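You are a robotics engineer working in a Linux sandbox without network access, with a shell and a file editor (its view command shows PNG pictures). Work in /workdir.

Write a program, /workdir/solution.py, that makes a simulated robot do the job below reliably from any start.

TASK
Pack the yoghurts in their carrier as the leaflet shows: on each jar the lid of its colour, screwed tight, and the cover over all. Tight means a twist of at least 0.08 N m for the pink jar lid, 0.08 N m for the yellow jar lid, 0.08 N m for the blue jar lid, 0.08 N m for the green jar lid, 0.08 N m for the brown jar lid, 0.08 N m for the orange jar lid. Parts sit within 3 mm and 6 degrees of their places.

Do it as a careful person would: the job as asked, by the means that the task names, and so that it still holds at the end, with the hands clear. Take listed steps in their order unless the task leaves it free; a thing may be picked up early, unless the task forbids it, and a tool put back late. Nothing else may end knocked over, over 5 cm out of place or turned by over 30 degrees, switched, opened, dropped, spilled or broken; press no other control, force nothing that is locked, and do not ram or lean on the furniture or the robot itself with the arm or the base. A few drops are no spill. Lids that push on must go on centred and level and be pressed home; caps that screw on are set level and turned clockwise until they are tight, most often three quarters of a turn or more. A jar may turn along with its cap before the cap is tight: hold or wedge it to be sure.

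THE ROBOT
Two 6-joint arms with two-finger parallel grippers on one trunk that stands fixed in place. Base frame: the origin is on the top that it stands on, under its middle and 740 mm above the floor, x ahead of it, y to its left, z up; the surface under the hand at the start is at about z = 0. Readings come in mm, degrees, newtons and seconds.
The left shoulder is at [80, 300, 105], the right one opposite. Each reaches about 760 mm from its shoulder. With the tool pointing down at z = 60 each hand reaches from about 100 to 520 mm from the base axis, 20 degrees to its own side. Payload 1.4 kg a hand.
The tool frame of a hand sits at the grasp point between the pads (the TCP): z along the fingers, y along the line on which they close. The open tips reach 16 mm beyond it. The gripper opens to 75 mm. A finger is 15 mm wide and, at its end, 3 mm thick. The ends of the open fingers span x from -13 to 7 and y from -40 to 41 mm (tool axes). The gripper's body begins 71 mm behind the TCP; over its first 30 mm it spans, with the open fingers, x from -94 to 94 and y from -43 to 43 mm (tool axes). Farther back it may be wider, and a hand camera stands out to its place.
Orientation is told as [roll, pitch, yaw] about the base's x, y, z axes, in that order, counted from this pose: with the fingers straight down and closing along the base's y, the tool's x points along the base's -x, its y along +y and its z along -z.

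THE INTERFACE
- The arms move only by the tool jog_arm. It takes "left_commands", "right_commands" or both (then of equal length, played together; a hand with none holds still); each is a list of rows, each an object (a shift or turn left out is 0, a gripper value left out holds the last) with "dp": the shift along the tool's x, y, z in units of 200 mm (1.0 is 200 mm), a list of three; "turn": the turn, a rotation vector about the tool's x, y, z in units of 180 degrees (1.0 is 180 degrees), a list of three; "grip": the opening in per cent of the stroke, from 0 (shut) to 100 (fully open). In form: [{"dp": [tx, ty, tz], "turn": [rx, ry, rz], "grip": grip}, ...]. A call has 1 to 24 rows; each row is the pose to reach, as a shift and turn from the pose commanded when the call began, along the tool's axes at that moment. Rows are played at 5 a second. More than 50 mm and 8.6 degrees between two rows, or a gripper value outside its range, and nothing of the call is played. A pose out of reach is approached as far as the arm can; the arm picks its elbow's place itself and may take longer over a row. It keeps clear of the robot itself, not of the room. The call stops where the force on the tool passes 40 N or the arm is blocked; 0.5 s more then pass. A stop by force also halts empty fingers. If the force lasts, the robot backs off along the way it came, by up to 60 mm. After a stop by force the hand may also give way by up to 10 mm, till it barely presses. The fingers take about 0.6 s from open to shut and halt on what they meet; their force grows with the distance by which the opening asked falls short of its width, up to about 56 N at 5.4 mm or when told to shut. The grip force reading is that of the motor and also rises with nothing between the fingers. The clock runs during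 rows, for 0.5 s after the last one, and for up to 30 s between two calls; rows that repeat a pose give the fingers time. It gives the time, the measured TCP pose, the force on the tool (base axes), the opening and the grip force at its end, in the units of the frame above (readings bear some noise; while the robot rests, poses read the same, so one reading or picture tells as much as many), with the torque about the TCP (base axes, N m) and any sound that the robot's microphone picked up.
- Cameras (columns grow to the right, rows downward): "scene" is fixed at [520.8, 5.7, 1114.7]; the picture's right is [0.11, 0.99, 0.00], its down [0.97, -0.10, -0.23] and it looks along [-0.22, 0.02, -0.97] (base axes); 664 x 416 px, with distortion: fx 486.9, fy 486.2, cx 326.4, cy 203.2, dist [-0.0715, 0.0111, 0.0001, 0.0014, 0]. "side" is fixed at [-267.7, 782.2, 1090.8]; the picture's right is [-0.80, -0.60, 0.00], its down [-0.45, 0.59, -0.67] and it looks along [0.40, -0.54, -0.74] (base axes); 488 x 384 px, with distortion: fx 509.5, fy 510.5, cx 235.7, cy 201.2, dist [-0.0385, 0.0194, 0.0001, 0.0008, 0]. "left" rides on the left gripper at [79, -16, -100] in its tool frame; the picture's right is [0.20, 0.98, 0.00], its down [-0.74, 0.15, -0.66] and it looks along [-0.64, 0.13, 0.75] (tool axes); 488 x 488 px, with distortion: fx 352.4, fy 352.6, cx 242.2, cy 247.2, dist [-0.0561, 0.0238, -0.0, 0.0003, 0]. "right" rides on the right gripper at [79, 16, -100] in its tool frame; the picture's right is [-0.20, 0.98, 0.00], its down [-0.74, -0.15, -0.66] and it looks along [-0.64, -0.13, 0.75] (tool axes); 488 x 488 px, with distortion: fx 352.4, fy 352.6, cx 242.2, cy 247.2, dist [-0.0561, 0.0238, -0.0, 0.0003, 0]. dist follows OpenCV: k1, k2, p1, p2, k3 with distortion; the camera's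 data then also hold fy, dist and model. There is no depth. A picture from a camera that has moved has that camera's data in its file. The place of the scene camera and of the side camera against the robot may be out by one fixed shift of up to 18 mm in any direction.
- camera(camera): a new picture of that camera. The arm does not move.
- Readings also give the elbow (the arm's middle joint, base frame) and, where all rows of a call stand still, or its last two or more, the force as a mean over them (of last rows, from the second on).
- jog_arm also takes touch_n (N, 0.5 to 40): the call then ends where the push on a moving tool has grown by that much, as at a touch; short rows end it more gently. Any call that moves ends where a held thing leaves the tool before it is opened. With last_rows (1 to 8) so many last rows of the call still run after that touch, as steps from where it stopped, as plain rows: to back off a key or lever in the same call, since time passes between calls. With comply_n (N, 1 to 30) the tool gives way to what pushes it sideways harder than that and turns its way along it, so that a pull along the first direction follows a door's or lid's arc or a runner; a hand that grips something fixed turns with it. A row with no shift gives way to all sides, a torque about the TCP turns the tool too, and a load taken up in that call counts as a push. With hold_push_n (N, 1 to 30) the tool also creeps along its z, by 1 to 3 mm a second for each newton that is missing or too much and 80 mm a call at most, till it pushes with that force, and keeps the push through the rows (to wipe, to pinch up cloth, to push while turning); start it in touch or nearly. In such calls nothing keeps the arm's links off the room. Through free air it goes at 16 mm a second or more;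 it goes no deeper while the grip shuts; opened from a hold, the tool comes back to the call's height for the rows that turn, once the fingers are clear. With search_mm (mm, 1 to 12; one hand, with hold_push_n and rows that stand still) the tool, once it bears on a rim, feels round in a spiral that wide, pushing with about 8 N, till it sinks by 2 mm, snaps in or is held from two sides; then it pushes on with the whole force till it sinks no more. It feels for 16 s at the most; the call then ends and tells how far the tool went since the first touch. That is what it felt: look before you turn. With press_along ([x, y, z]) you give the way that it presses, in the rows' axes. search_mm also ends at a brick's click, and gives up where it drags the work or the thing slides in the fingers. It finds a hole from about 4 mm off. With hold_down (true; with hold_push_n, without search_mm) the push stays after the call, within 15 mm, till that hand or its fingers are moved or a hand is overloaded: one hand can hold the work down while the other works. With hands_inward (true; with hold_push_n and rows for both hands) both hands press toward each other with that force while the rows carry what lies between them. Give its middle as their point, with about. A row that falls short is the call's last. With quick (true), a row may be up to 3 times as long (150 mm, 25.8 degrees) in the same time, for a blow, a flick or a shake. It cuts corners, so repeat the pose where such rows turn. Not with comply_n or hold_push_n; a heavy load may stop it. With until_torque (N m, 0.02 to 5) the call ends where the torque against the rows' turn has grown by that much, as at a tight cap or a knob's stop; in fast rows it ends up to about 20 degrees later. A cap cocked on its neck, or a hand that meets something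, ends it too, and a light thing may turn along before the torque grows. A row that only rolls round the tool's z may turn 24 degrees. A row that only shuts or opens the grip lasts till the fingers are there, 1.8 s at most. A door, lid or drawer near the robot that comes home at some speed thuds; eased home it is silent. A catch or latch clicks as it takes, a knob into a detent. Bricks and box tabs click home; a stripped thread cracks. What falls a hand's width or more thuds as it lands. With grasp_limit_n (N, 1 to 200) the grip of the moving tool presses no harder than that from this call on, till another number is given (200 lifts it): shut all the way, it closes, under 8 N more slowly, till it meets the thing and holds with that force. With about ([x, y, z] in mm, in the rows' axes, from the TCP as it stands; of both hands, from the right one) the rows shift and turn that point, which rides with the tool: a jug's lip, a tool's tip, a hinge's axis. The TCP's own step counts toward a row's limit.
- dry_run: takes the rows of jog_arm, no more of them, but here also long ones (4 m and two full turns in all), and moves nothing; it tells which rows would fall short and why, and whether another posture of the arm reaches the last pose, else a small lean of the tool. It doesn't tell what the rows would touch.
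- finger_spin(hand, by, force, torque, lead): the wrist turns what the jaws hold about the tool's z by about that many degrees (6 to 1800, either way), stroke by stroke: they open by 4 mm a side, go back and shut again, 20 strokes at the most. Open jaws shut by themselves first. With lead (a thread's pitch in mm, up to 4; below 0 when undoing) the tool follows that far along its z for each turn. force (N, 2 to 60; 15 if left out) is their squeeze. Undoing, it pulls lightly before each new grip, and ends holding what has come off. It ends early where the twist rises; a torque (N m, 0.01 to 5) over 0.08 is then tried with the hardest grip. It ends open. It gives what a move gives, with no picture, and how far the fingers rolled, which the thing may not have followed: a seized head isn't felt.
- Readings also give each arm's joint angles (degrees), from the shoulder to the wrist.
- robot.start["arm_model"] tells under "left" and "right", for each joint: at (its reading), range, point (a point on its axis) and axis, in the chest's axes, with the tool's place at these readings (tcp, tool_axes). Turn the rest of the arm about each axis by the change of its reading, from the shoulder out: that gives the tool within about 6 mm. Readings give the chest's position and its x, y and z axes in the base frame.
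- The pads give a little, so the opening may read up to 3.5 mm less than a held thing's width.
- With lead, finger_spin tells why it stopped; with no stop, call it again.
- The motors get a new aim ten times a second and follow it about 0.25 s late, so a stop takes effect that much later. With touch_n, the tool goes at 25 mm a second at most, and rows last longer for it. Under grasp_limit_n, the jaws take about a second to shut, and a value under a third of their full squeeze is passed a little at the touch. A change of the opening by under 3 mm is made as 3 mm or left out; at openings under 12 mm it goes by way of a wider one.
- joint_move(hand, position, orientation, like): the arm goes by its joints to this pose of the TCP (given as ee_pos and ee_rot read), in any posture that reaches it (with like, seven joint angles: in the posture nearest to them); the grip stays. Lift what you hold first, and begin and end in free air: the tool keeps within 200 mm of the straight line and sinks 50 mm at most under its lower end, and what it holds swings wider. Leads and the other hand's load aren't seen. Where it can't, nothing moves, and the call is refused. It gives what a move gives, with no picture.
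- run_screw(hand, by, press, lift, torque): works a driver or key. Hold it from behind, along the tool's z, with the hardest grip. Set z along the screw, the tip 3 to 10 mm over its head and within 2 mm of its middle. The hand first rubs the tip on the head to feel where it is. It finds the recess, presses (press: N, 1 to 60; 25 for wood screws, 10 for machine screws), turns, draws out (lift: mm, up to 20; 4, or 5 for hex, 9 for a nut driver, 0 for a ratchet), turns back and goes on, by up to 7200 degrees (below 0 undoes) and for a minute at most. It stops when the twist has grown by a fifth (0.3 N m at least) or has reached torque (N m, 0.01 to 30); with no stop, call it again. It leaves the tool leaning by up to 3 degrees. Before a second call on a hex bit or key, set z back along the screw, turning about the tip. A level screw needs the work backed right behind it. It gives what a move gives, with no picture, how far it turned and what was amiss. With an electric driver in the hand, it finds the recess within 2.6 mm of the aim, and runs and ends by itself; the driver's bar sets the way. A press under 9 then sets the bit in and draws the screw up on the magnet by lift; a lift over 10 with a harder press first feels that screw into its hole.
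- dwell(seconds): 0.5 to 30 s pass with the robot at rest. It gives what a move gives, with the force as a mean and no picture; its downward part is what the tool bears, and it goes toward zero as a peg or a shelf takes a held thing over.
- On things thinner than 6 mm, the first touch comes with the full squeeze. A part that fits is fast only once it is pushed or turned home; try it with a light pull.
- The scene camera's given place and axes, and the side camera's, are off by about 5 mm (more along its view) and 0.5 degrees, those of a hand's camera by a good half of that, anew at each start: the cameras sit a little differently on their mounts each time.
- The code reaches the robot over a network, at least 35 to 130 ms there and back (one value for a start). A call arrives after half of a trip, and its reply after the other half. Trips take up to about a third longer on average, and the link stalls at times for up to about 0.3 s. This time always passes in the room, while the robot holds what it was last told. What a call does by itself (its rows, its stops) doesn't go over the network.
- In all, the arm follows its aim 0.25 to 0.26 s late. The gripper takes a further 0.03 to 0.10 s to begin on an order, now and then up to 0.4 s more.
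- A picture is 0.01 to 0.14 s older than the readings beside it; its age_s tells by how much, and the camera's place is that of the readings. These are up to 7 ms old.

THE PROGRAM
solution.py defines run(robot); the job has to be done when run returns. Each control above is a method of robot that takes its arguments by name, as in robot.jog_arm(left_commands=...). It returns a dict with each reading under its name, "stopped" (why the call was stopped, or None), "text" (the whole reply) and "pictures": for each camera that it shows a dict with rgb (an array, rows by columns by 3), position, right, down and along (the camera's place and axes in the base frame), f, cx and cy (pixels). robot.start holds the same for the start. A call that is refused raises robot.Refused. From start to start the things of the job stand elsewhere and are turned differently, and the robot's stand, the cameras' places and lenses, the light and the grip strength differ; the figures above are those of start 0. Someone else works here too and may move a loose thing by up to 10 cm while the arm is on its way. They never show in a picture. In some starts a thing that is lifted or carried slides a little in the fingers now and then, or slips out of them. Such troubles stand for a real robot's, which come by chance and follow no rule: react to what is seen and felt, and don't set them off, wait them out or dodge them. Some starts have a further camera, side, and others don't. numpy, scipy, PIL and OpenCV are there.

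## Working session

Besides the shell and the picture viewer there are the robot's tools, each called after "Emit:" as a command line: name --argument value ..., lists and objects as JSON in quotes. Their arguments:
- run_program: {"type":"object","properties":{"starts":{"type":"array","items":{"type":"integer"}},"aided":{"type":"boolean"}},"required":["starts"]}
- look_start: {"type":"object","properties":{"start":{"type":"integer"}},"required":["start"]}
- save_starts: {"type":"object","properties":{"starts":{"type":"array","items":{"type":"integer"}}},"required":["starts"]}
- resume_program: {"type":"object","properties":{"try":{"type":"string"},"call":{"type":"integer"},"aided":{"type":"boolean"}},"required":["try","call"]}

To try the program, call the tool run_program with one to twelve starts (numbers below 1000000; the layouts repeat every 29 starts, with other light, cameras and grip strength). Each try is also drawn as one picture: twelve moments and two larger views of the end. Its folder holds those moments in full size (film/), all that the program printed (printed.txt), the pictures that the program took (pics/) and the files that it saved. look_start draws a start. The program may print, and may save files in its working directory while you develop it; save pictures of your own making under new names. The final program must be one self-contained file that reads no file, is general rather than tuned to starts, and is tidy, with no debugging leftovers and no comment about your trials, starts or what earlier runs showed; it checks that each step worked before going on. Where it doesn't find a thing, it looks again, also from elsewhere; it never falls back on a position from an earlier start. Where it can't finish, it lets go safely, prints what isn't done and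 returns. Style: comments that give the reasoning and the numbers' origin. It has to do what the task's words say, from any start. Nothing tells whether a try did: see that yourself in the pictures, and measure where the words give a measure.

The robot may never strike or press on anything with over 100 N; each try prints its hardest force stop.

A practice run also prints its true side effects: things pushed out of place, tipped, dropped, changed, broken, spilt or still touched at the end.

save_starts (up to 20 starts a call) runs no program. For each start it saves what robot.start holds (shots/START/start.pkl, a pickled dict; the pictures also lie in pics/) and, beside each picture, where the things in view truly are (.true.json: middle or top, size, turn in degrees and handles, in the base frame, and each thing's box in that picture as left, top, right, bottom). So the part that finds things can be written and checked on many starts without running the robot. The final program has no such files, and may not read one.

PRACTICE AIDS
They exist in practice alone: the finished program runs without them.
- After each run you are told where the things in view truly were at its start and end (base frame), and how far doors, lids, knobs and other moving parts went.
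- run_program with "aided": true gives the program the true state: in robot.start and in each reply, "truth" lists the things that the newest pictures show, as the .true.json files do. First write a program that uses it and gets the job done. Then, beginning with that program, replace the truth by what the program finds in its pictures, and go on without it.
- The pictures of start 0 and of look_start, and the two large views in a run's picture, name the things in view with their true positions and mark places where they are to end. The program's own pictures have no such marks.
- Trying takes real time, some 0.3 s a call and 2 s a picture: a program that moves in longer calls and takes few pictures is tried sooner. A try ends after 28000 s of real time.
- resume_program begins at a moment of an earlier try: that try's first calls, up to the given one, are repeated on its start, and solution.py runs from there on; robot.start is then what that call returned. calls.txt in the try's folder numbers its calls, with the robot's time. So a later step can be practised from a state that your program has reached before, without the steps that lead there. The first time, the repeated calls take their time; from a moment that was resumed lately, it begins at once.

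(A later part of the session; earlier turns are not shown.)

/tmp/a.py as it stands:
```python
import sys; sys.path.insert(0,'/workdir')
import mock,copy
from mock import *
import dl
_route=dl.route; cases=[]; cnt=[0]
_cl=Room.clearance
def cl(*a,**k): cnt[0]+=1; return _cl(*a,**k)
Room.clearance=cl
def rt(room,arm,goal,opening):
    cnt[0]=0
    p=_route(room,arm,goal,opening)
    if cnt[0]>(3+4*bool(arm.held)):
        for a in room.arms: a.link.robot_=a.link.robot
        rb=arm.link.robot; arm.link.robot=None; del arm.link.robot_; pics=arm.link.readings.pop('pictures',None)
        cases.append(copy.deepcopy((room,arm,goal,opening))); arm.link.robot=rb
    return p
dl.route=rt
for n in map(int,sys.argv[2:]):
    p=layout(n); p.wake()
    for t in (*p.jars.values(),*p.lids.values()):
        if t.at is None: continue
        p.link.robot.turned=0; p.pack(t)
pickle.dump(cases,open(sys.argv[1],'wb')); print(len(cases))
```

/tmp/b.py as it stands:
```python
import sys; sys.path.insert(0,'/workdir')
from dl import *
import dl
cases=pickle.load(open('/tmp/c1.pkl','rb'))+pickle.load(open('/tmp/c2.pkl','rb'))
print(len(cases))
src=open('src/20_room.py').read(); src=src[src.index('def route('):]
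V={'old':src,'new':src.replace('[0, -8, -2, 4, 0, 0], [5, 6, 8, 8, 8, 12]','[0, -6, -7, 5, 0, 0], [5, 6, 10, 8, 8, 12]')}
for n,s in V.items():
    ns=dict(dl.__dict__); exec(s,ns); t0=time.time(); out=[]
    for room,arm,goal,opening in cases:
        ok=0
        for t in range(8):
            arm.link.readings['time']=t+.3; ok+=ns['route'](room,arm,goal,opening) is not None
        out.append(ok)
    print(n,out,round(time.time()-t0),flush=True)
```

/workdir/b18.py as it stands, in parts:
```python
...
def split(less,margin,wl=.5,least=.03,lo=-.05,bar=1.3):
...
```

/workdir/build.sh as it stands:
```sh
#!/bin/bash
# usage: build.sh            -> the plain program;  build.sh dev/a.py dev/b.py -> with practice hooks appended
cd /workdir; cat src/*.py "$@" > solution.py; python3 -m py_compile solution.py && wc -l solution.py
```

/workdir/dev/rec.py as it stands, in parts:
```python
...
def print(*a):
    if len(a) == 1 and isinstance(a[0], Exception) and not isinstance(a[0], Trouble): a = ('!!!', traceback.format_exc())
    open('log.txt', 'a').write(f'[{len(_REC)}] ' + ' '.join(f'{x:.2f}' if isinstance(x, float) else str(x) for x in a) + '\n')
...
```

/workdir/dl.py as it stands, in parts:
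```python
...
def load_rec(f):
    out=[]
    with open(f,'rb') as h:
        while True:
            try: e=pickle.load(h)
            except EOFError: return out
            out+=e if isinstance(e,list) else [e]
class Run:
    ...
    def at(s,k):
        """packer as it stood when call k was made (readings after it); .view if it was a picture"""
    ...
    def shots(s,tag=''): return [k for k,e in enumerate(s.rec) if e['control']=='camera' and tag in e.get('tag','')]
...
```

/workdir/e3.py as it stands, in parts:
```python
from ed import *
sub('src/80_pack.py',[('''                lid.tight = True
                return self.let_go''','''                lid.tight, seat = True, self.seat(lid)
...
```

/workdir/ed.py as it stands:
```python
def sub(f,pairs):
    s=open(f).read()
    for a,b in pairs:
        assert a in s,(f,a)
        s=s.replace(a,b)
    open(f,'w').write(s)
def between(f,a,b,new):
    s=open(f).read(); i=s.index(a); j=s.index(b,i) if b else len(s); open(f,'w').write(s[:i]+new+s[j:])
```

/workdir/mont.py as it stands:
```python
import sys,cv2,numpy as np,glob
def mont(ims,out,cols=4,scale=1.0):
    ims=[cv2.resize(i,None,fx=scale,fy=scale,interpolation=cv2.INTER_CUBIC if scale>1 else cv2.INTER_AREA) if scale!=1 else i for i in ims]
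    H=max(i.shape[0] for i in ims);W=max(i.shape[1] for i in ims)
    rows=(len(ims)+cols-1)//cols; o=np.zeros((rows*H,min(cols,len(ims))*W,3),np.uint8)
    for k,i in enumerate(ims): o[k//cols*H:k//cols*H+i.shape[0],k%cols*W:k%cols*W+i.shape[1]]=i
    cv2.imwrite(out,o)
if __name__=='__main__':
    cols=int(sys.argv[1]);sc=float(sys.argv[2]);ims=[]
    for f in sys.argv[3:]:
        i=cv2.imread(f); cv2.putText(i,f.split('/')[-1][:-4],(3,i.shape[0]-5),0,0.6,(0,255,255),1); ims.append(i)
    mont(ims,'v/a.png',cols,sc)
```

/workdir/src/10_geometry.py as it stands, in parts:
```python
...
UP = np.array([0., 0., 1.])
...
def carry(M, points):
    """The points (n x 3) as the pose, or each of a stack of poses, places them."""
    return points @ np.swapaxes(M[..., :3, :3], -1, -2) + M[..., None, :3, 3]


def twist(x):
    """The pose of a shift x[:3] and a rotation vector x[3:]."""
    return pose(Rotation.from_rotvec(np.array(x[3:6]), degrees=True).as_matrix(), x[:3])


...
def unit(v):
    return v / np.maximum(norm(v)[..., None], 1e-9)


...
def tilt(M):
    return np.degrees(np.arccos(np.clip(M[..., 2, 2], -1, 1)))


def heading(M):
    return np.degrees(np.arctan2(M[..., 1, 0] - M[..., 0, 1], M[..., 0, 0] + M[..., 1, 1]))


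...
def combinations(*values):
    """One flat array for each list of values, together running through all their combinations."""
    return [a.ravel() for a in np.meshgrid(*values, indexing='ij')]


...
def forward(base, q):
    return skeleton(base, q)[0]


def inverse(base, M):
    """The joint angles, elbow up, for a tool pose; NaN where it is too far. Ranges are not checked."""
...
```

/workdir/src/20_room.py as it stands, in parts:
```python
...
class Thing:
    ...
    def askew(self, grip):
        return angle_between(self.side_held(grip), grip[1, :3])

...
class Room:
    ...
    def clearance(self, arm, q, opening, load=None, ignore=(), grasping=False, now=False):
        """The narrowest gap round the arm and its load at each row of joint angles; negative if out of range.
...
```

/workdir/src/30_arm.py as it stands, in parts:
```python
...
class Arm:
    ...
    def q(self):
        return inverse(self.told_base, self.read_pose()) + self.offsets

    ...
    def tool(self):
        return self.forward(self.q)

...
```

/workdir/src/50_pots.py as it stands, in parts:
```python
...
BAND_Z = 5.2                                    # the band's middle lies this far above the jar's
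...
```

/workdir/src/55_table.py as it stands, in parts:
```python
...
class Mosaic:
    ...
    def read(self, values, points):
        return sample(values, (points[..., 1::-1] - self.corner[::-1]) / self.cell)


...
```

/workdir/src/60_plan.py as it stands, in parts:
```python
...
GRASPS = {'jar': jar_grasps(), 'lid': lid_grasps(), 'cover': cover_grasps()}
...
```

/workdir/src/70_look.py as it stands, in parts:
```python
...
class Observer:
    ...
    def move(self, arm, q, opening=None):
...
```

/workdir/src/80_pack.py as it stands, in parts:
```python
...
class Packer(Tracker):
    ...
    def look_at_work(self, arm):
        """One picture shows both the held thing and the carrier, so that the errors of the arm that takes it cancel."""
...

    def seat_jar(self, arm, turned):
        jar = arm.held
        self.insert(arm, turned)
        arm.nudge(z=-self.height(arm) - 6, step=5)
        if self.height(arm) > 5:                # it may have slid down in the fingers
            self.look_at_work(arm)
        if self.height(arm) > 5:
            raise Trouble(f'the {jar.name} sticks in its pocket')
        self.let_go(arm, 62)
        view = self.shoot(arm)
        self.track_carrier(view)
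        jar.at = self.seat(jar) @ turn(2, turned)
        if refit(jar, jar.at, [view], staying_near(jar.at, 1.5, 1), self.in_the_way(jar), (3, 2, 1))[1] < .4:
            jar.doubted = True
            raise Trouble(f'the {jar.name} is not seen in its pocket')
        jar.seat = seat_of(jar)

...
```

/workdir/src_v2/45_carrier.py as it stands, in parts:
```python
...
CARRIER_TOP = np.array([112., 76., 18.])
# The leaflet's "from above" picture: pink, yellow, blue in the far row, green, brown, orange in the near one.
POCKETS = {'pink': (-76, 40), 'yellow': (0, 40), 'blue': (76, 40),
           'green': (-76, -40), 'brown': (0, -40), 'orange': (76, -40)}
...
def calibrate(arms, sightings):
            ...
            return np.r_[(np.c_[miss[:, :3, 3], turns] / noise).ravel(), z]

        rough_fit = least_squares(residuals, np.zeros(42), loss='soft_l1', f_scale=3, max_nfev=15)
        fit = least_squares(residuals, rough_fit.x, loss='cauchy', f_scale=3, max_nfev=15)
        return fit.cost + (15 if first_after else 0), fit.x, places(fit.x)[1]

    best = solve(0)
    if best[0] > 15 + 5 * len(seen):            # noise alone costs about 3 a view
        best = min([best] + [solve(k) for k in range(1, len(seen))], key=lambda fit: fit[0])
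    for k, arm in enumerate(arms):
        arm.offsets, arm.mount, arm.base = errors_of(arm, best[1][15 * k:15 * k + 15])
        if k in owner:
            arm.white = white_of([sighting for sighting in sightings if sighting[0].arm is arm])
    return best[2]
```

```bash
cd /workdir && cat > x3.py <<'EOF'
from dl import *
r=Run('024_start109')
for k in r.shots('survey'):
    st=r.rec[k]['state']; c=st['things']['carrier'][0]
    T=[t for t in r.rec[k]['reply'].get('truth') or [] if t['name']=='yoghurt carrier']
    print(k,list(r.rec[k]['pics']),r.rec[k]['tag'], None if c is None else (c[:3,3].round(1),round(float(tilt(c)),1),round(float(heading(c)),1)), T and (T[0]['centre'],T[0]['yaw']))
for k in range(76,100,4): 
    st=r.rec[k]['state']; print(k,st['things']['carrier'][0][:3,3],[ (a['offsets'].round(1),a['base'].round(1)) for a in st['arms'].values()])
EOF
python3 x3.py
```

```text
1 ['left'] /survey None ([362.0, -24.0, 30.0], -90.0)
4 ['right'] /survey None ([362.0, -24.0, 30.0], -90.0)
9 ['left'] /survey/calibrate_on_carrier None ([362.0, -24.0, 30.0], -90.0)
11 ['left'] /survey/calibrate_on_carrier (array([376.9, -19.7,  34.9]), 2.5, -88.1) ([362.0, -24.0, 30.0], -90.0)
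13 ['left'] /survey/calibrate_on_carrier (array([370.5, -20.9,  30.3]), 1.4, -87.9) ([362.0, -24.0, 30.0], -90.0)
15 ['left'] /survey/calibrate_on_carrier (array([368.5, -24.6,  29.3]), 2.1, -88.3) ([362.0, -24.0, 30.0], -90.0)
17 ['left'] /survey/calibrate_on_carrier (array([366.5, -28.5,  37.3]), 2.9, -88.8) ([362.0, -24.0, 30.0], -90.0)
19 ['left'] /survey/calibrate_on_carrier (array([367.5, -23.9,  31.7]), 0.9, -87.7) ([362.0, -24.0, 30.0], -90.0)
21 ['left'] /survey/calibrate_on_carrier (array([363.5, -19.5,  23.8]), 2.3, -89.2) ([362.0, -24.0, 30.0], -90.0)
24 ['right'] /survey/calibrate_on_carrier (array([369.2, -23.2,  33.9]), 2.7, -88.7) ([362.0, -24.0, 30.0], -90.0)
26 ['right'] /survey/calibrate_on_carrier (array([369.2, -23.2,  33.9]), 2.7, -88.7) ([362.0, -24.0, 30.0], -90.0)
28 ['right'] /survey/calibrate_on_carrier (array([356. , -70.4,   8.2]), 8.0, -89.6) ([362.0, -24.0, 30.0], -90.0)
30 ['right'] /survey/calibrate_on_carrier (array([357.6, -56.1,  11.4]), 8.8, -90.0) ([362.0, -24.0, 30.0], -90.0)
32 ['right'] /survey/calibrate_on_carrier (array([348.4, -32.5,  28.2]), 8.3, -90.3) ([362.0, -24.0, 30.0], -90.0)
34 ['right'] /survey/calibrate_on_carrier (array([348.4, -32.5,  28.2]), 8.3, -90.3) ([362.0, -24.0, 30.0], -90.0)
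36 ['right'] /survey/calibrate_on_carrier (array([356. , -70.6,   9.1]), 8.4, -89.5) ([362.0, -24.0, 30.0], -90.0)
38 ['right'] /survey/calibrate_on_carrier (array([367. , -66.5,  14.7]), 8.4, -89.8) ([362.0, -24.0, 30.0], -90.0)
40 ['right'] /survey (array([360. , -25.1,  29.9]), 0.3, -90.3) ([362.0, -24.0, 30.0], -90.0)
42 ['right'] /survey (array([360. , -25.1,  29.9]), 0.3, -90.3) ([362.0, -24.0, 30.0], -90.0)
44 ['right'] /survey (array([360. , -25.1,  29.9]), 0.3, -90.3) ([362.0, -24.0, 30.0], -90.0)
46 ['right'] /survey (array([360.2, -23.9,  27.8]), 0.6, -90.0) ([362.0, -24.0, 30.0], -90.0)
48 ['right'] /survey (array([360. , -25.7,  29.3]), 0.9, -90.3) ([362.0, -24.0, 30.0], -90.0)
50 ['right'] /survey (array([360. , -25.7,  29.3]), 0.9, -90.3) ([362.0, -24.0, 30.0], -90.0)
54 ['left'] /survey (array([360.2, -22.6,  28.6]), 0.9, -90.5) ([362.0, -24.0, 30.0], -90.0)
56 ['left'] /survey (array([360.2, -22.6,  28.6]), 0.9, -90.5) ([362.0, -24.0, 30.0], -90.0)
58 ['left'] /survey (array([360.2, -22.6,  28.6]), 0.9, -90.5) ([362.0, -24.0, 30.0], -90.0)
60 ['left'] /survey (array([360.2, -22.6,  28.6]), 0.9, -90.5) ([362.0, -24.0, 30.0], -90.0)
62 ['left'] /survey (array([360.2, -22.6,  28.6]), 0.9, -90.5) ([362.0, -24.0, 30.0], -90.0)
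65 ['left'] /survey (array([360.2, -22.6,  28.6]), 0.9, -90.5) ([362.0, -24.0, 30.0], -90.0)
67 ['left'] /survey (array([347. , -21.1,  37.7]), 1.6, -90.6) ([362.0, -24.0, 30.0], -90.0)
69 ['left'] /survey (array([347. , -21.1,  37.7]), 1.6, -90.6) ([362.0, -24.0, 30.0], -90.0)
71 ['left'] /survey (array([347. , -21.1,  37.7]), 1.6, -90.6) ([362.0, -24.0, 30.0], -90.0)
73 ['left'] /survey (array([347. , -21.1,  37.7]), 1.6, -90.6) ([362.0, -24.0, 30.0], -90.0)
75 ['left'] /survey (array([347. , -21.1,  37.7]), 1.6, -90.6) ([362.0, -24.0, 30.0], -90.0)
76 [346.24 -17.6   32.88] [(array([ 0.6, -0.3,  0. ,  1. , -3.3, -1.8]), array([ 62.4, 303.6, 100.7])), (array([ 0.1, -0. ,  0. , -8.2, -1.2, -0.2]), array([  22.3, -300. ,  110.2]))]
80 [346.24 -17.6   32.88] [(array([ 0.6, -0.3,  0. ,  1. , -3.3, -1.8]), array([ 62.4, 303.6, 100.7])), (array([ 0.1, -0. ,  0. , -8.2, -1.2, -0.2]), array([  22.3, -300. ,  110.2]))]
84 [346.24 -17.6   32.88] [(array([ 0.6, -0.3,  0. ,  1. , -3.3, -1.8]), array([ 62.4, 303.6, 100.7])), (array([ 0.1, -0. ,  0. , -8.2, -1.2, -0.2]), array([  22.3, -300. ,  110.2]))]
88 [346.24 -17.6   32.88] [(array([ 0.6, -0.3,  0. ,  1. , -3.3, -1.8]), array([ 62.4, 303.6, 100.7])), (array([ 0.1, -0. ,  0. , -8.2, -1.2, -0.2]), array([  22.3, -300. ,  110.2]))]
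92 [346.24 -17.6   32.88] [(array([ 0.6, -0.3,  0. ,  1. , -3.3, -1.8]), array([ 62.4, 303.6, 100.7])), (array([ 0.1, -0. ,  0. , -8.2, -1.2, -0.2]), array([  22.3, -300. ,  110.2]))]
96 [346.24 -17.6   32.88] [(array([ 0.6, -0.3,  0. ,  1. , -3.3, -1.8]), array([ 62.4, 303.6, 100.7])), (array([ 0.1, -0. ,  0. , -8.2, -1.2, -0.2]), array([  22.3, -300. ,  110.2]))]
```

```bash
cd /workdir && cat > x4.py <<'EOF'
from dl import *
r=Run('024_start109')
for k in range(451,463):
    e=r.rec[k]; rp=e.get('reply',{})
    p=r.at(k); a=p.arms[1]
    print(k,e['control'],e['tag'],[ (x,len(v)) for x,v in e['kw'].items() if 'commands' in x],rp.get('right_ee_pos'),rp.get('right_ft_force'),a.q.round(0),a.tool[:3,3].round(0),rp.get('stopped'))
print(r.rec[458]['reply']['text'][:1500])
p=r.at(458); a=p.arms[1]; print(p.room.right_edge,[f[:3,3] for f in p.room.leaflets], p.room.clearance(a,a.q[None],75))
p0=r.at(457); a0=p0.arms[1]
rows=r.rec[458]['kw']['right_commands']
aim=r.rec[458]['state']['arms']['right']['aim']
for row in rows:
    M=aim@twist(np.r_[np.array(row['dp'])*200,np.array(row['turn'])*180]); q=inverse(a.told_base,M)+a.offsets
    print(q.round(0),a.forward(q)[:3,3].round(0),p.room.clearance(a,q[None],75).round(0))
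EOF
python3 x4.py
```

```text
451 jog_arm /pack/fetch/take [('right_commands', 19)] [539.6, -318.2, 81.8] [-0.1, 0.2, 1.7] [  2.  51.  42.  68. -19. -25.] [ 536. -319.   91.] None
452 camera /pack/fetch/take [] None None [  2.  51.  42.  68. -19. -25.] [ 536. -319.   91.] None
453 jog_arm /pack/fetch/take [('right_commands', 4)] [551.7, -318.4, 49.1] [3.3, 0.6, 1.6] [  2.  57.  37.  68. -18. -24.] [ 548. -319.   58.] None
454 camera /pack/fetch/take [] None None [  2.  57.  37.  68. -18. -24.] [ 548. -319.   58.] None
455 jog_arm /pack/back_off [('right_commands', 6)] [534.7, -304.5, 74.2] [5.9, 0.2, 0.5] [  3.  59.  28.  79. -18. -26.] [ 532. -305.   81.] None
456 jog_arm /pack/review/locate [('right_commands', 4)] [501.9, -316.5, 127.6] [4.4, 0.5, 1.7] [ -1.  32.  63.  59. -10. -21.] [ 498. -319.  140.] None
457 camera /pack/review/locate [] None None [ -1.  32.  63.  59. -10. -21.] [ 498. -319.  140.] None
458 jog_arm /pack/review/locate [('right_commands', 8)] [474.6, -362.2, 91.8] [-4.2, 2.0, -2.4] [-14.  19.  92.  36.  18.  24.] [ 468. -372.  108.] stopped in row 8 (right hand): the arm was blocked; the commanded pose is now the measured one
459 jog_arm /pack/review/locate [('right_commands', 14)] [523.1, -346.3, 143.1] [-5.0, 0.9, -2.3] [-0. 20. 81. 46. -1. 91.] [ 515. -349.  165.] None
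460 joint_move /pack/review/locate [] [523.0, -346.4, 143.3] [-0.6, -0.1, -0.1] [-0. 20. 82. 46. -1. 91.] [ 515. -349.  166.] None
461 camera /pack/review/locate [] None None [-0. 20. 82. 46. -1. 91.] [ 515. -349.  166.] None
462 jog_arm /pack/review/locate/find [('right_commands', 5)] [398.0, -385.0, 149.8] [3.0, -0.5, 1.3] [  1. -10. 119.  33. -18.  93.] [ 385. -387.  174.] None
time: 913.4
left_ee_pos: [187.5, 304.8, 213.3]
left_ee_rot: [1.7, -42.5, 1.7]
left_ft_force: [0.8, 0.3, 1.0]
left_wrist_torque: [-0.01, -0.02, -0.01]
left_gripper_width: 61.7
left_grasp_force: 0.0
left_joint angles: [2.9, -54.5, 0.0, 118.3, 73.9, 94.8, 3.4]
left_elbow: [-135.0, 310.1, 257.9]
right_ee_pos: [474.6, -362.2, 91.8]
right_ee_rot: [6.9, -30.4, 13.0]
right_ft_force: [-4.2, 2.0, -2.4]
right_wrist_torque: [0.03, -0.02, 0.01]
right_gripper_width: 74.5
right_grasp_force: 0.0
right_joint angles: [-13.8, 18.7, 0.0, 92.2, 44.4, 70.5, -24.4]
right_elbow: [162.1, -324.9, 355.1]
right joints allow a turn about the tool's z of: [150.0, -90.0]
chest position: [0.1, -0.0, 105.0]
chest axes: [[1.0, 0.0, 0.0], [0.0, 1.0, 0.0], [0.0, 0.0, 1.0]]
stops so far: 1
stopped in row 8 (right hand): the arm was blocked; the commanded pose is now the measured one
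-482.0 [array([ 605., -232.,    0.]), array([597., 208.,   0.])] [30.]
[ -1.  31.  65.  58.  -9. -18.] [ 496. -323.  141.] [26.]
[ -4.  27.  69.  54.  -3. -10.] [ 491. -333.  144.] [30.]
[-6. 24. 74. 51.  2. -2.] [ 486. -343.  146.] [30.]
[-8. 21. 78. 48.  6.  5.] [ 480. -352.  149.] [30.]
[-11.  19.  82.  44.  11.  13.] [ 475. -361.  152.] [30.]
[-13.  16.  87.  41.  16.  20.] [ 470. -369.  155.] [30.]
[-14.  16.  89.  38.  18.  24.] [ 473. -375.  142.] [30.]
[-14.  19.  89.  37.  18.  24.] [ 479. -376.  123.] [30.]
```

```bash
cd /workdir && awk -F'[][]' -v a=640 -v b=760 '$2>=a && $2<=b' runs/024_start106/log.txt | grep -v "stroke\|^   " | cut -c1-200; echo; awk -F'[][]' -v a=610 -v b=760 '$2>=a && $2<=b' runs/024_start101/log.txt | grep -v "stroke\|^   " | cut -c1-200; echo;  awk -F'[][]' -v a=850 -v b=900 '$2>=a && $2<=b' runs/024_start109/log.txt | grep -v "stroke\|^   " | cut -c1-200; echo; awk -F'[][]' -v a=490 -v b=530 '$2>=a && $2<=b' runs/024_start109/log.txt | grep -v "^   " | cut -c1-200
```

```text
[640] pack -> True true off seat [-1.3  1.   0. ] yaw -7 tilt 0
[640] pack ==== orange lid real 1617 cpu 146 mem 305
[643] locate -> 1 views orange lid [182. 104.  21.] tilt 22 err [-2. -1.  4.] truetilt 23
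[643] take right pitch -20 h 12 askew 0
[655] take -> w 48.0 pitch -18 h 12 grip [-0.8  0.1 13. ] orange lid [176.  93.  65.] tilt 21 err [-1.  1.  3.] truetilt 21
[657] look_at_work -> off seat [ 2.  -5.3 32.3] tilt 1.5 yaw -14.4 grip [-0.4  0.1 11.9] pitch -20 h 11 | true off seat [ 0.8 -6.7 32. ] yaw -31 tilt 1
[662] look_at_work -> off seat [ 1.8  0.  22.6] tilt 0.6 yaw -15.3 grip [-0.2  0.2 11.6] pitch -20 h 11 | true off seat [ 0.7 -0.7 23. ] yaw -32 tilt 1
[663] sink -> at [-5.1  5.7 12.1] tilt 2.4 yaw -14.7 F [2.0, 0.9, 4.7]
[665] feel_round -> at [-7.2  3.6 11.3] tilt 2.8 yaw -14.6 F [0.3, 0.0, 3.6]
[665] the orange lid stands on the rim
[669] look_at_work -> off seat [ 3.3 -5.7 31.4] tilt 6.2 yaw -14.9 grip [-0.1  0.1 11.5] pitch -27 h 10 | true off seat [ 1.8 -6.6 32. ] yaw -33 tilt 6
[674] look_at_work -> off seat [-0.   0.7 21.5] tilt 0.4 yaw -14.8 grip [-0.4  0.2 11.9] pitch -27 h 10 | true off seat [-0.3 -0.7 22. ] yaw -32 tilt 1
[675] sink -> at [-0.5  0.5  4.2] tilt 0.4 yaw -14.8 F [1.1, 0.5, 1.9]
[697] pack -> True true off seat [-1.3 -0.7  0. ] yaw -32 tilt 0
[697] pack ==== cover real 1766 cpu 154 mem 305
[701] locate -> 1 views cover [436. 293.  51.] tilt 1 err [-2. -1. -5.] truetilt 0
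[701] take left pitch -30 h 44 askew 0
[709] take -> w 60.1 pitch -30 h 44 grip [18.5  0.  39.8] cover [431. 293.  92.] tilt 3 err [-1. -1. -5.] truetilt 2
[712] look_at_work -> off seat [-5.8 -7.3 70.4] tilt 0.8 yaw -0.4 grip [20.7 -1.4 38.4] pitch -30 h 44 | true off seat [-6.9 -7.1 72. ] yaw -1 tilt 0
[717] look_at_work -> off seat [-0.5 -2.7 68.7] tilt 0.2 yaw -0.0 grip [20.9 -2.2 37.1] pitch -30 h 43 | true off seat [-1. -2. 69.] yaw -1 tilt 0
[718] sink -> at [0.8 8.4 4.1] tilt 1.4 yaw -0.3 F [2.9, -5.0, 3.6]
[720] feel_round -> at [0.3 8.1 3.9] tilt 1.4 yaw 0.1 F [-0.5, -2.5, 1.3]
[721] look_at_work -> off seat [-2.7  7.4  2.2] tilt 1.7 yaw -0.0 grip [22.3  0.8 38.2] pitch -33 h 44 | true off seat [-1.1  5.   5. ] yaw 0 tilt 4
[723] feel_round -> at [-2.4  7.4  2.5] tilt 1.6 yaw 0.1 F [1.9, -3.9, 0.9]
[724] look_at_work -> off seat [-1.7  6.5  3.6] tilt 2.9 yaw 0.7 grip [22.5  0.1 36.9] pitch -35 h 43 | true off seat [-0.1  6.   5. ] yaw 0 tilt 4
[724] the cover is not down on the carrier
[730] look_at_work -> off seat [-5.6 -9.1 75. ] tilt 2.0 yaw -0.7 grip [20.2 -0.9 33.8] pitch -35 h 39 | true off seat [ -5.8 -11.1  73. ] yaw -2 tilt 2
[735] look_at_work -> off seat [ 1.4 -2.5 66.1] tilt 0.1 yaw -0.2 grip [21.4 -1.  32.8] pitch -35 h 39 | true off seat [ 2.1 -3.  64. ] yaw -1 tilt 0
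[736] sink -> at [-1.   2.   3.3] tilt 0.7 yaw 0.3 F [0.6, -0.6, 0.8]
[737] look_at_work -> off seat [-3.4  0.6  3.2] tilt 0.7 yaw 0.3 grip [22.5  1.3 32.1] pitch -36 h 39 | true off seat [-1.  2.  2.] yaw 0 tilt 1
[741] pack -> True true off seat [-1.  1.  0.] yaw 0 tilt 0
[743] All is packed.
[743] END real 1886 cpu 163

[611] pack -> True true off seat [0.7 0.3 0. ] yaw 6 tilt 0
[611] pack ==== cover real 1666 cpu 158 mem 305
[615] locate -> 1 views cover [418. 398.  53.] tilt 1 err [-4.  2. -3.] truetilt 0
[615] take left pitch -30 h 44 askew 0
[623] take -> w 17.8 pitch -30 h 44 grip [18.3  0.  40.2] cover [413. 394.  91.] tilt 3 err [-2. -0. -5.] truetilt 2
[626] look_at_work -> off seat [-8.8 -4.9 75.5] tilt 0.6 yaw -0.0 grip [16.7  0.8 38.9] pitch -30 h 42 | true off seat [-8.9 -8.2 77. ] yaw 0 tilt 0
[631] look_at_work -> off seat [-0.8 -1.5 66.2] tilt 0.4 yaw 0.4 grip [16.1 -0.1 39. ] pitch -30 h 42 | true off seat [ 0.1 -4.  67. ] yaw 0 tilt 1
[632] sink -> at [5.5 4.2 9.6] tilt 2.1 yaw 0.6 F [2.2, -1.6, 4.5]
[634] feel_round -> at [5.1 0.1 3.1] tilt 1.6 yaw -0.2 F [0.6, 0.5, -0.1]
[635] look_at_work -> off seat [ 4.4 -0.1  4.9] tilt 1.3 yaw 0.2 grip [15.7 -0.3 37.1] pitch -33 h 40 | true off seat [ 2. -2.  4.] yaw 0 tilt 2
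[637] feel_round -> at [ 3.3 -0.1  3.4] tilt 1.8 yaw 0.1 F [0.3, 0.5, -1.4]
[638] look_at_work -> off seat [ 3.6 -0.1  3.4] tilt 0.7 yaw 0.2 grip [15.4 -0.3 37.2] pitch -32 h 40 | true off seat [ 2. -2.  3.] yaw 0 tilt 1
[642] pack -> True true off seat [ 1. -1.  0.] yaw 0 tilt 0
[644] All is packed.
[644] END real 1769 cpu 163

[860] pack -> True true off seat [-1. -0.  0.] yaw -14 tilt 0
[860] pack ==== cover real 2102 cpu 237 mem 307
[864] locate -> 1 views cover [451. 350.  49.] tilt 4 err [-0. -1. -5.] truetilt 5
[864] take left pitch -30 h 44 askew 0
[874] take -> w 17.8 pitch -30 h 44 grip [19.6  0.  39.8] cover [445. 350.  92.] tilt 5 err [ 1. -0. -3.] truetilt 6
[877] the carrier is not where it was
[885] look_at_work -> off seat [-6.8 -7.9 74.2] tilt 0.9 yaw -0.0 grip [18.4 -0.2 40.8] pitch -30 h 45 | true off seat [-8. -9. 75.] yaw 0 tilt 2
[890] look_at_work -> off seat [ 1.3 -0.3 67. ] tilt 0.2 yaw -0.1 grip [18.  -0.4 41.4] pitch -30 h 45 | true off seat [-0. -1. 67.] yaw 0 tilt 1
[891] sink -> at [ 2.1  0.4 -0.3] tilt 0.2 yaw 0.0 F [0.5, -0.9, -1.0]
[892] look_at_work -> off seat [ 2.   2.3 -0.1] tilt 0.9 yaw -0.0 grip [17.9  1.5 41.2] pitch -29 h 45 | true off seat [0. 0. 0.] yaw 0 tilt 0
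[896] pack -> True true off seat [0. 0. 0.] yaw 0 tilt 0
[898] All is packed.
[898] END real 2175 cpu 244

[490] look_at_work -> off seat [-0.7 -1.8 25.3] tilt 0.9 yaw 15.3 grip [-4.5  0.2 20.1] pitch -39 h 13 | true off seat [ 1. -3. 27.] yaw -9 tilt 1
[491] sink -> at [-2.5 -0.6  3.6] tilt 0.8 yaw 15.3 F [-1.2, -0.6, 0.8]
[492]    stroke 14 turned 100.85 before 0.00  h 2.81 [0.04, 0.0, 0.07] w 47.20
[498]    stroke 15 turned 108.03 before 100.85  h 1.09 [-0.01, 0.04, 0.07] w 46.60
[503]    stroke 15 turned 108.17 before 208.89  h -2.45 [0.02, 0.01, 0.11] w 46.80
[508]    stroke 16 turned 115.33 before 317.05  h -4.94 [-0.02, 0.04, 0.11] w 47.30
[513]    stroke 11 turned 24.03 before 432.39 stopped in row 5 ( h -2.01 [0.01, -0.01, 0.02] w 46.60
[514]    stroke 3 turned 10.12 before 456.42  h -1.94 [-0.02, -0.01, 0.08] w 44.80
[515]    stroke 6 turned 38.94 before 466.55 stopped in row 6 ( h -8.10 [-0.02, 0.0, -0.06] w 0.00
[515] the pink lid is not in the hand
[525]    stroke 14 turned 4.81 before 505.48 stopped in row 3 ( h 0.80 [0.06, -0.02, -0.03] w 47.50
[526]    stroke 3 turned 9.35 before 510.29  h -0.02 [0.04, 0.08, 0.35] w 47.70
[527]    stroke 3 turned 9.13 before 519.65  h 0.39 [-0.02, 0.16, 0.36] w 47.30
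[528]    stroke 2 turned -3.82 before 528.77  h -0.01 [0.01, -0.05, -0.05] w 47.30
[529]    stroke 2 turned 0.04 before 528.77  h -0.09 [0.07, -0.02, 0.03] w 47.30
```

```bash
cd /workdir && cat > x5.py <<'EOF'
import glob,re,sys
from dl import load_rec
n=0
for d in sorted(glob.glob('runs/0[12]*/rec.pkl')):
    if d[5:8]<'015': continue
    n+=1
    log=open(d[:-7]+'log.txt').read()
    ks=[int(m[1]) for m in re.finditer(r'\[(\d+)\] (?:!! stopped .*left the tool|the .* is not in the hand)',log)]
    if not ks: continue
    rec=load_rec(d)
    for k in ks:
        e=rec[k-1]; st=e['state']['arms']; held=[a['held'] for a in st.values() if a['held']]
        if not held: continue
        nm=held[0].split(); tn={'jar':f'{nm[0]} yoghurt jar','lid':f'{nm[0]} jar lid','cover':'carrier cover'}[nm[-1]]
        def seen(es): return [(t['centre'],t['tilt']) for x in es for t in x.get('reply',{}).get('truth') or [] if t['name']==tn]
        b=seen(rec[:k-1])[-1:]; a=seen(rec[k+1:k+14])[-1:]
        print(d[5:-8],k,held,e['tag'][5:],'before',b,'after',a)
print(n,'runs')
EOF
python3 x5.py
```

```text
016_start19 99 ['pink jar'] /set_down before [([144.0, 250.0, 72.0], 91)] after [([146.0, 341.0, 25.0], 90)]
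016_start19 103 ['pink jar'] /set_down before [([146.0, 341.0, 25.0], 90)] after [([146.0, 341.0, 25.0], 90)]
016_start4 154 ['yellow jar'] /approach before [([259.0, -198.0, 78.0], 89)] after [([276.0, -214.0, 50.0], 0)]
019_start2 436 ['blue lid'] /set_down before [([239.0, -177.0, 20.0], 0)] after [([239.0, -177.0, 20.0], 0)]
019_start23 128 ['pink jar'] /approach before [([186.0, 352.0, 100.0], 0)] after [([230.0, 486.0, -702.0], 0)]
019_start27 255 ['brown jar'] /set_down before [([151.0, 105.0, 63.0], 91)] after [([149.0, 131.0, 25.0], 90)]
019_start3 207 ['brown jar'] /fetch/take before [([224.0, 132.0, 57.0], 1)] after [([227.0, 133.0, 50.0], 0)]
019_start5 203 ['brown jar'] /fetch/take before [([218.0, 236.0, 57.0], 1)] after [([217.0, 236.0, 50.0], 0)]
021_start29 195 ['green jar'] /fetch/take before [([491.0, -368.0, 52.0], 2)] after [([485.0, -357.0, 50.0], 0)]
021_start29 214 ['green jar'] /fetch/take before [([478.0, -357.0, 52.0], 2)] after [([459.0, -362.0, 50.0], 0)]
021_start35 89 ['pink jar'] /approach before [([176.0, 356.0, 100.0], 0)] after [([239.0, 330.0, 50.0], 0)]
021_start39 306 ['green jar'] /approach before [([267.0, -129.0, 68.0], 89)] after [([214.0, 17.0, 37.0], 90)]
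021_start41 607 ['cover'] /approach before [([458.0, 324.0, 80.0], 1)] after [([451.0, 289.0, 56.0], 0)]
021_start41 610 ['cover'] /set_down before [([451.0, 289.0, 56.0], 0)] after [([451.0, 289.0, 56.0], 0)]
022_start51 818 ['brown lid'] /seat_lid/tighten before [([322.0, -24.0, 88.0], 0)] after [([321.0, -23.0, 88.0], 0)]
024_start109 515 ['pink lid'] /seat_lid/tighten before [([403.0, 52.0, 88.0], 0)] after [([401.0, 52.0, 88.0], 0)]
024_start89 132 ['yellow jar'] /fetch/take before [([443.0, -330.0, 54.0], 1)] after [([444.0, -331.0, 50.0], 0)]
56 runs
```

```bash
cd /workdir && cat mock.py | head -70; python3 - <<'EOF'
from dl import *
g=GRASPS['jar']
pitch, height = combinations(np.arange(-135, 136, 15), (16, 4))
side=abs(unit(carry(g.poses, np.array([[79., 0, -100]]))[:, 0] - BAND_Z * UP)[:, 0])
for p,h,s,c in zip(pitch,height,side,g.costs): print(p,h,round(s,2),round(c,2),end=' | ')
EOF
grep -h "take .*pitch" runs/02[124]*/log.txt | grep -v "take ->" | grep "h 16\|h 4 " | awk '{print $5,$7}' | sort | uniq -c | sort -k2 -n
```

```text
"""kinematic mock: vision replaced by belief; checks planner and control flow"""
from dl import *
import json,traceback
class Mock:
    class Refused(Exception): pass
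    def __init__(s,start):
        s.start=start; s.r={k:v for k,v in start.items() if k!='pictures'}; s.n=0; s.rows=0; s.pics=0
        s.cmd={h:pose(Rotation.from_euler('xyz',s.r[h+'_ee_rot'],degrees=True).as_matrix()@DOWN,s.r[h+'_ee_pos']) for h in('left','right')}; s.turned=0
    def out(s,stop=None):
        s.n+=1
        for h in s.cmd: s.r[h+'_wrist_torque']=[0,0,.3*(s.turned>450)]
        for h,M in s.cmd.items(): s.r[h+'_ee_pos']=M[:3,3].copy(); s.r[h+'_ee_rot']=Rotation.from_matrix(M[:3,:3]@DOWN).as_euler('xyz',degrees=True)
        return dict(s.r,stopped=stop,text='')
    def jog_arm(s,left_commands=None,right_commands=None,**k):
        h='left' if left_commands else 'right'; rows=left_commands or right_commands; assert 1<=len(rows)<=24; M0=s.cmd[h]; last=np.eye(4); s.rows+=len(rows)
        for r in rows:
            D=twist(np.r_[200*np.array(r.get('dp',[0,0,0])),180*np.array(r.get('turn',[0,0,0]))]); d=untwist(inv(last)@D); last=D
            if norm(d[:3])>50 or norm(d[3:])>8.6: raise s.Refused(f'row too long {d}')
            prev=s.cmd[h]; s.cmd[h]=M0@D
            if 'grip' in r: s.r[h+'_gripper_width']=r['grip']*.75 or s.width
            if 'until_torque' in k:
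                s.turned+=7.5; s.cmd[h][2,3]=M0[2,3]-.08*len(rows)*.5
                if s.turned>450: s.cmd[h]=prev; return s.out('torque')
        return s.out()
    def joint_move(s,**k): return s.out()
    def camera(s,camera): s.pics+=1; return dict(pictures={camera:s.start['pictures'][camera]})
def shut(self,arm,thing):
    grasp=inv(thing.at)@arm.tool; self.link.robot.width={'jar':49.9,'lid':47.6,'cover':(16 if abs(grasp[1,1])>.7 else 59)}[thing.kind]+(6 if thing.askew(inv(grasp))>5 else 0); return _shut(self,arm,thing)
_shut=Packer.shut; Packer.shut=shut; Packer.track_cover=lambda s,v,g,*a:g; Mock.dry_run=lambda s,**k:dict(text='')
for n in('track','track_carrier','track_held'): setattr(Packer,n,lambda *a,**k:True)
Packer.notice=lambda *a:None
import dl; dl.mouth_up=lambda *a:.05; dl.refit=lambda t,at,*a,**k:(at,1.); dl.find_pot=lambda t,p,v:(1,t.at); Packer.locate=lambda *a,**k:[]; dl.best_views=lambda v,*a:v; dl.fit_cover=lambda at,*a,**k:(1,at); dl.print=lambda *a:(a[0].startswith('   ') if isinstance(a[0],str) else 0) or LOG.append('' if any(str(a[0])[-9:] in x for x in LOG) else f'[{str(a[0])[-28:]}]')
def layout(n):
    start=pickle.load(open(f'shots/{n}/start.pkl','rb')); T={}
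    for f in glob.glob(f'shots/{n}/pics/*.true.json'):
        j=json.load(open(f)); T.update({t['name']:t for t in (j if isinstance(j,list) else j['things'])})
    p=Packer(Mock(start)); room=p.room; P=lambda t:pose(rot(2,t['yaw']),t['centre'])
    room.board=pose(rot(2,wrap(T['jar board']['yaw'],90)),T['jar board']['centre']) if 'jar board' in T else shift(322,-24,6); room.right_edge=-484. if n%29 in (22,23,24) else -434.
    room.leaflets=[shift(T[k]['centre'][0]-96,T[k]['centre'][1]) if k in T else shift(room.board[0,3]+235,room.board[1,3]+y) for k,y in(('carton leaflet',-220),('yoghurt leaflet',220))]
    known=pickle.load(open('poses.pkl','rb')).get(n%29,{}) if os.path.exists('poses.pkl') else {}
    if 'room' in known: room.board,_,room.leaflets=known['room']
    for t in room.things:
        x=T.get({'jar':f'{t.colour} yoghurt jar','lid':f'{t.colour} jar lid','cover':'carrier cover','carrier':'yoghurt carrier'}[t.kind])
        if t.name in known: t.at=known[t.name]
        elif x:
            t.at=P(x)
            if x['tilt']>4:
                c=np.array(x['centre'])-room.board[:3,3]; az=(0 if c[0]>0 else 180) if abs(c[0])-170>abs(c[1])-400 else 90*np.sign(c[1])
                t.at=pose(rot(2,az)@rot(1,x['tilt']),x['centre'])
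    y=heading(p.carrier.at); p.carrier.at=p.carrier.at@turn(2,wrap(y+70,180)-70-y)
    for a in p.arms: a.landmark=p.carrier.at
    return p
def say(name,f):
    g=getattr(Packer,name)
    def h(self,*a,**k): LOG.append(f(self,*a)); return g(self,*a,**k)
    setattr(Packer,name,h)
LOG=[]
say('take',lambda s,arm,t,g,v:f'{arm.name[0]}{np.degrees(np.arctan2(np.hypot(*g[:2,2]),-g[2,2])):.0f}'+(f'~{t.askew(inv(g)):.0f}' if t.askew(inv(g))>3 else ''))
say('set_down',lambda s,arm,at:f'>({at[0,3]:.0f},{at[1,3]:.0f},t{tilt(at):.0f})')
if __name__=='__main__':
  for n in map(int,sys.argv[1:]):
    p=layout(n); t0=time.time(); p.wake(); out=[]
    for t in (*p.jars.values(),*p.lids.values(),*([p.cover] if hasattr(p,'seat_cover') else [])):
        if t.at is None: out.append(t.name+' ?'); continue
        p.link.robot.turned=0; LOG.clear(); at=t.at; p.pack(t); ok=t.done; out.append((t.colour or 'C')[:2]+':'+''.join(LOG)+('' if ok else f' FAIL {at[:3,3].round()} {tilt(at):.0f}'))
    r=p.link.robot; print(n,' '.join(out),f'| {time.time()-t0:.0f}s',flush=True)
-135 16 0.13 1.35 | -135 4 0.12 1.28 | -120 16 0.4 0.8 | -120 4 0.37 0.68 | -105 16 0.64 0.86 | -105 4 0.59 0.63 | -90 16 0.83 0.92 | -90 4 0.78 0.68 | -75 16 0.95 0.86 | -75 4 0.91 0.63 | -60 16 1.0 0.69 | -60 4 0.99 0.51 | -45 16 0.98 0.46 | -45 4 0.99 0.34 | -30 16 0.9 0.23 | -30 4 0.93 0.17 | -15 16 0.76 0.06 | -15 4 0.81 0.05 | 0 16 0.58 0.0 | 0 4 0.62 0.0 | 15 16 0.37 0.23 | 15 4 0.4 0.16 | 30 16 0.13 1.09 | 30 4 0.15 0.98 | 45 16 0.11 1.43 | 45 4 0.12 1.27 | 60 16 0.34 0.9 | 60 4 0.37 0.67 | 75 16 0.56 0.86 | 75 4 0.6 0.63 | 90 16 0.74 0.92 | 90 4 0.79 0.68 | 105 16 0.89 0.86 | 105 4 0.92 0.63 | 120 16 0.97 0.69 | 120 4 0.99 0.51 | 135 16 1.0 0.46 | 135 4 0.99 0.34 |       2 -120 16
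      2 -120 4
      1 -105 16
      5 -105 4
      3 -90 16
      3 -90 4
      3 -75 4
     34 -60 16
     49 -45 16
      1 -30 4
     18 -30 16
     71 -15 16
      1 0 4
     23 0 16
      3 15 16
      6 15 4
      2 30 16
      5 30 4
      2 45 4
     20 45 16
      1 60 4
      2 60 16
      5 75 4
      3 90 4
      7 105 4
```

```bash
cd /workdir && cat > w2.py <<'EOF'
from ed import sub
sub('src/45_carrier.py',[
("""    two if it was moved in between.\"\"\"""","""    two if it was moved in between. A last view that stands alone is more likely a bad fit than such a move.\"\"\""""),
("for k in range(1, len(seen))]","for k in range(1, len(seen) - 1)]"),
("""# The leaflet's "from above" picture: pink, yellow, blue in the far row, green, brown, orange in the near one.
""","""# The leaflet's "from above" picture: pink, yellow, blue in the far row, green, brown, orange in the near one. The
# carrier is the same at both ends, so one that stands crosswise may be read from either side.
"""),
])
sub('src/80_pack.py',[
("""    def seat_jar(self, arm, turned):
        jar = arm.held
""","""    def seat_jar(self, arm, turned):
        \"\"\"A jar that is more than half way in can't go astray, and is let go even if the grip holds it a bit askew.\"\"\"
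        jar = arm.held
"""),
("""        if self.height(arm) > 5:                # it may have slid down in the fingers
            self.look_at_work(arm)
        if self.height(arm) > 5:
            raise""","""        if self.height(arm) > 12:               # it may have slid down in the fingers
            self.look_at_work(arm)
        if self.height(arm) > 12:
            raise"""),
])
EOF
python3 w2.py; awk 'length>120{print FILENAME": "FNR": "$0}' src/*.py
cat > x6.py <<'EOF'
from dl import *
# views at which the band was hidden: what do the jars' mouths look like
ims=[]
for d in sorted(glob.glob('runs/02[124]*/rec.pkl')):
    log=open(d[:-7]+'log.txt').read()
    ks=[int(m[1]) for m in re.finditer(r'\[(\d+)\] take -> w \S+ pitch (?:[34]\d) h \d+ grip .* jar',log)]
    if not ks: continue
    r=Run(d[:-8]); sh=r.shots()
    for k in ks[:2]:
        j=sh.index(k-1)
        for kk in sh[j-1],sh[j]:
            q=list(r.rec[kk]['pics'].values())[0]; im=np.ascontiguousarray(cv2.imdecode(q['rgb'],1)[60:360,90:390,::-1])
            cv2.putText(im,f'{d[5:-8]} {kk}',(3,18),0,.5,(0,255,255),1); ims.append(im)
mont(ims[:36],'m243.png',6)
EOF
python3 x6.py
```

```text
(no output)
```

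View /workdir/m243.png

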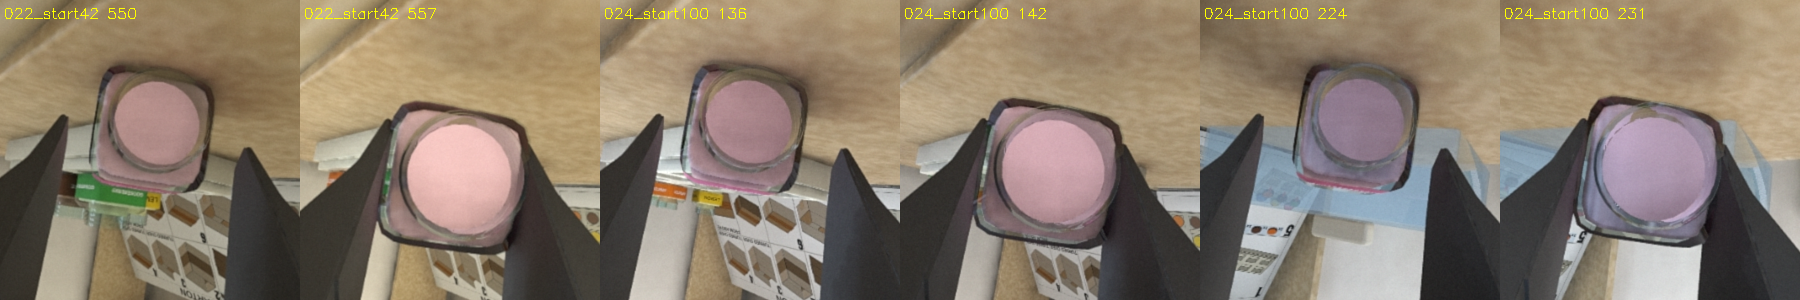

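```bash
cd /workdir && ./build.sh && grep -c "practice\|pickle\|truth" solution.py; python3 mock.py 13 | cut -c1-300
```

```text
2702 solution.py
0
13 pi:l105>(252,245,t90)l45 ye:r45 bl:l30 gr:r30 br:l75>(252,245,t90)l60 or:r15 pi:r40 ye:r40 bl:r20 gr:r30 br:r20 or:r20 C:l30 | 36s
```

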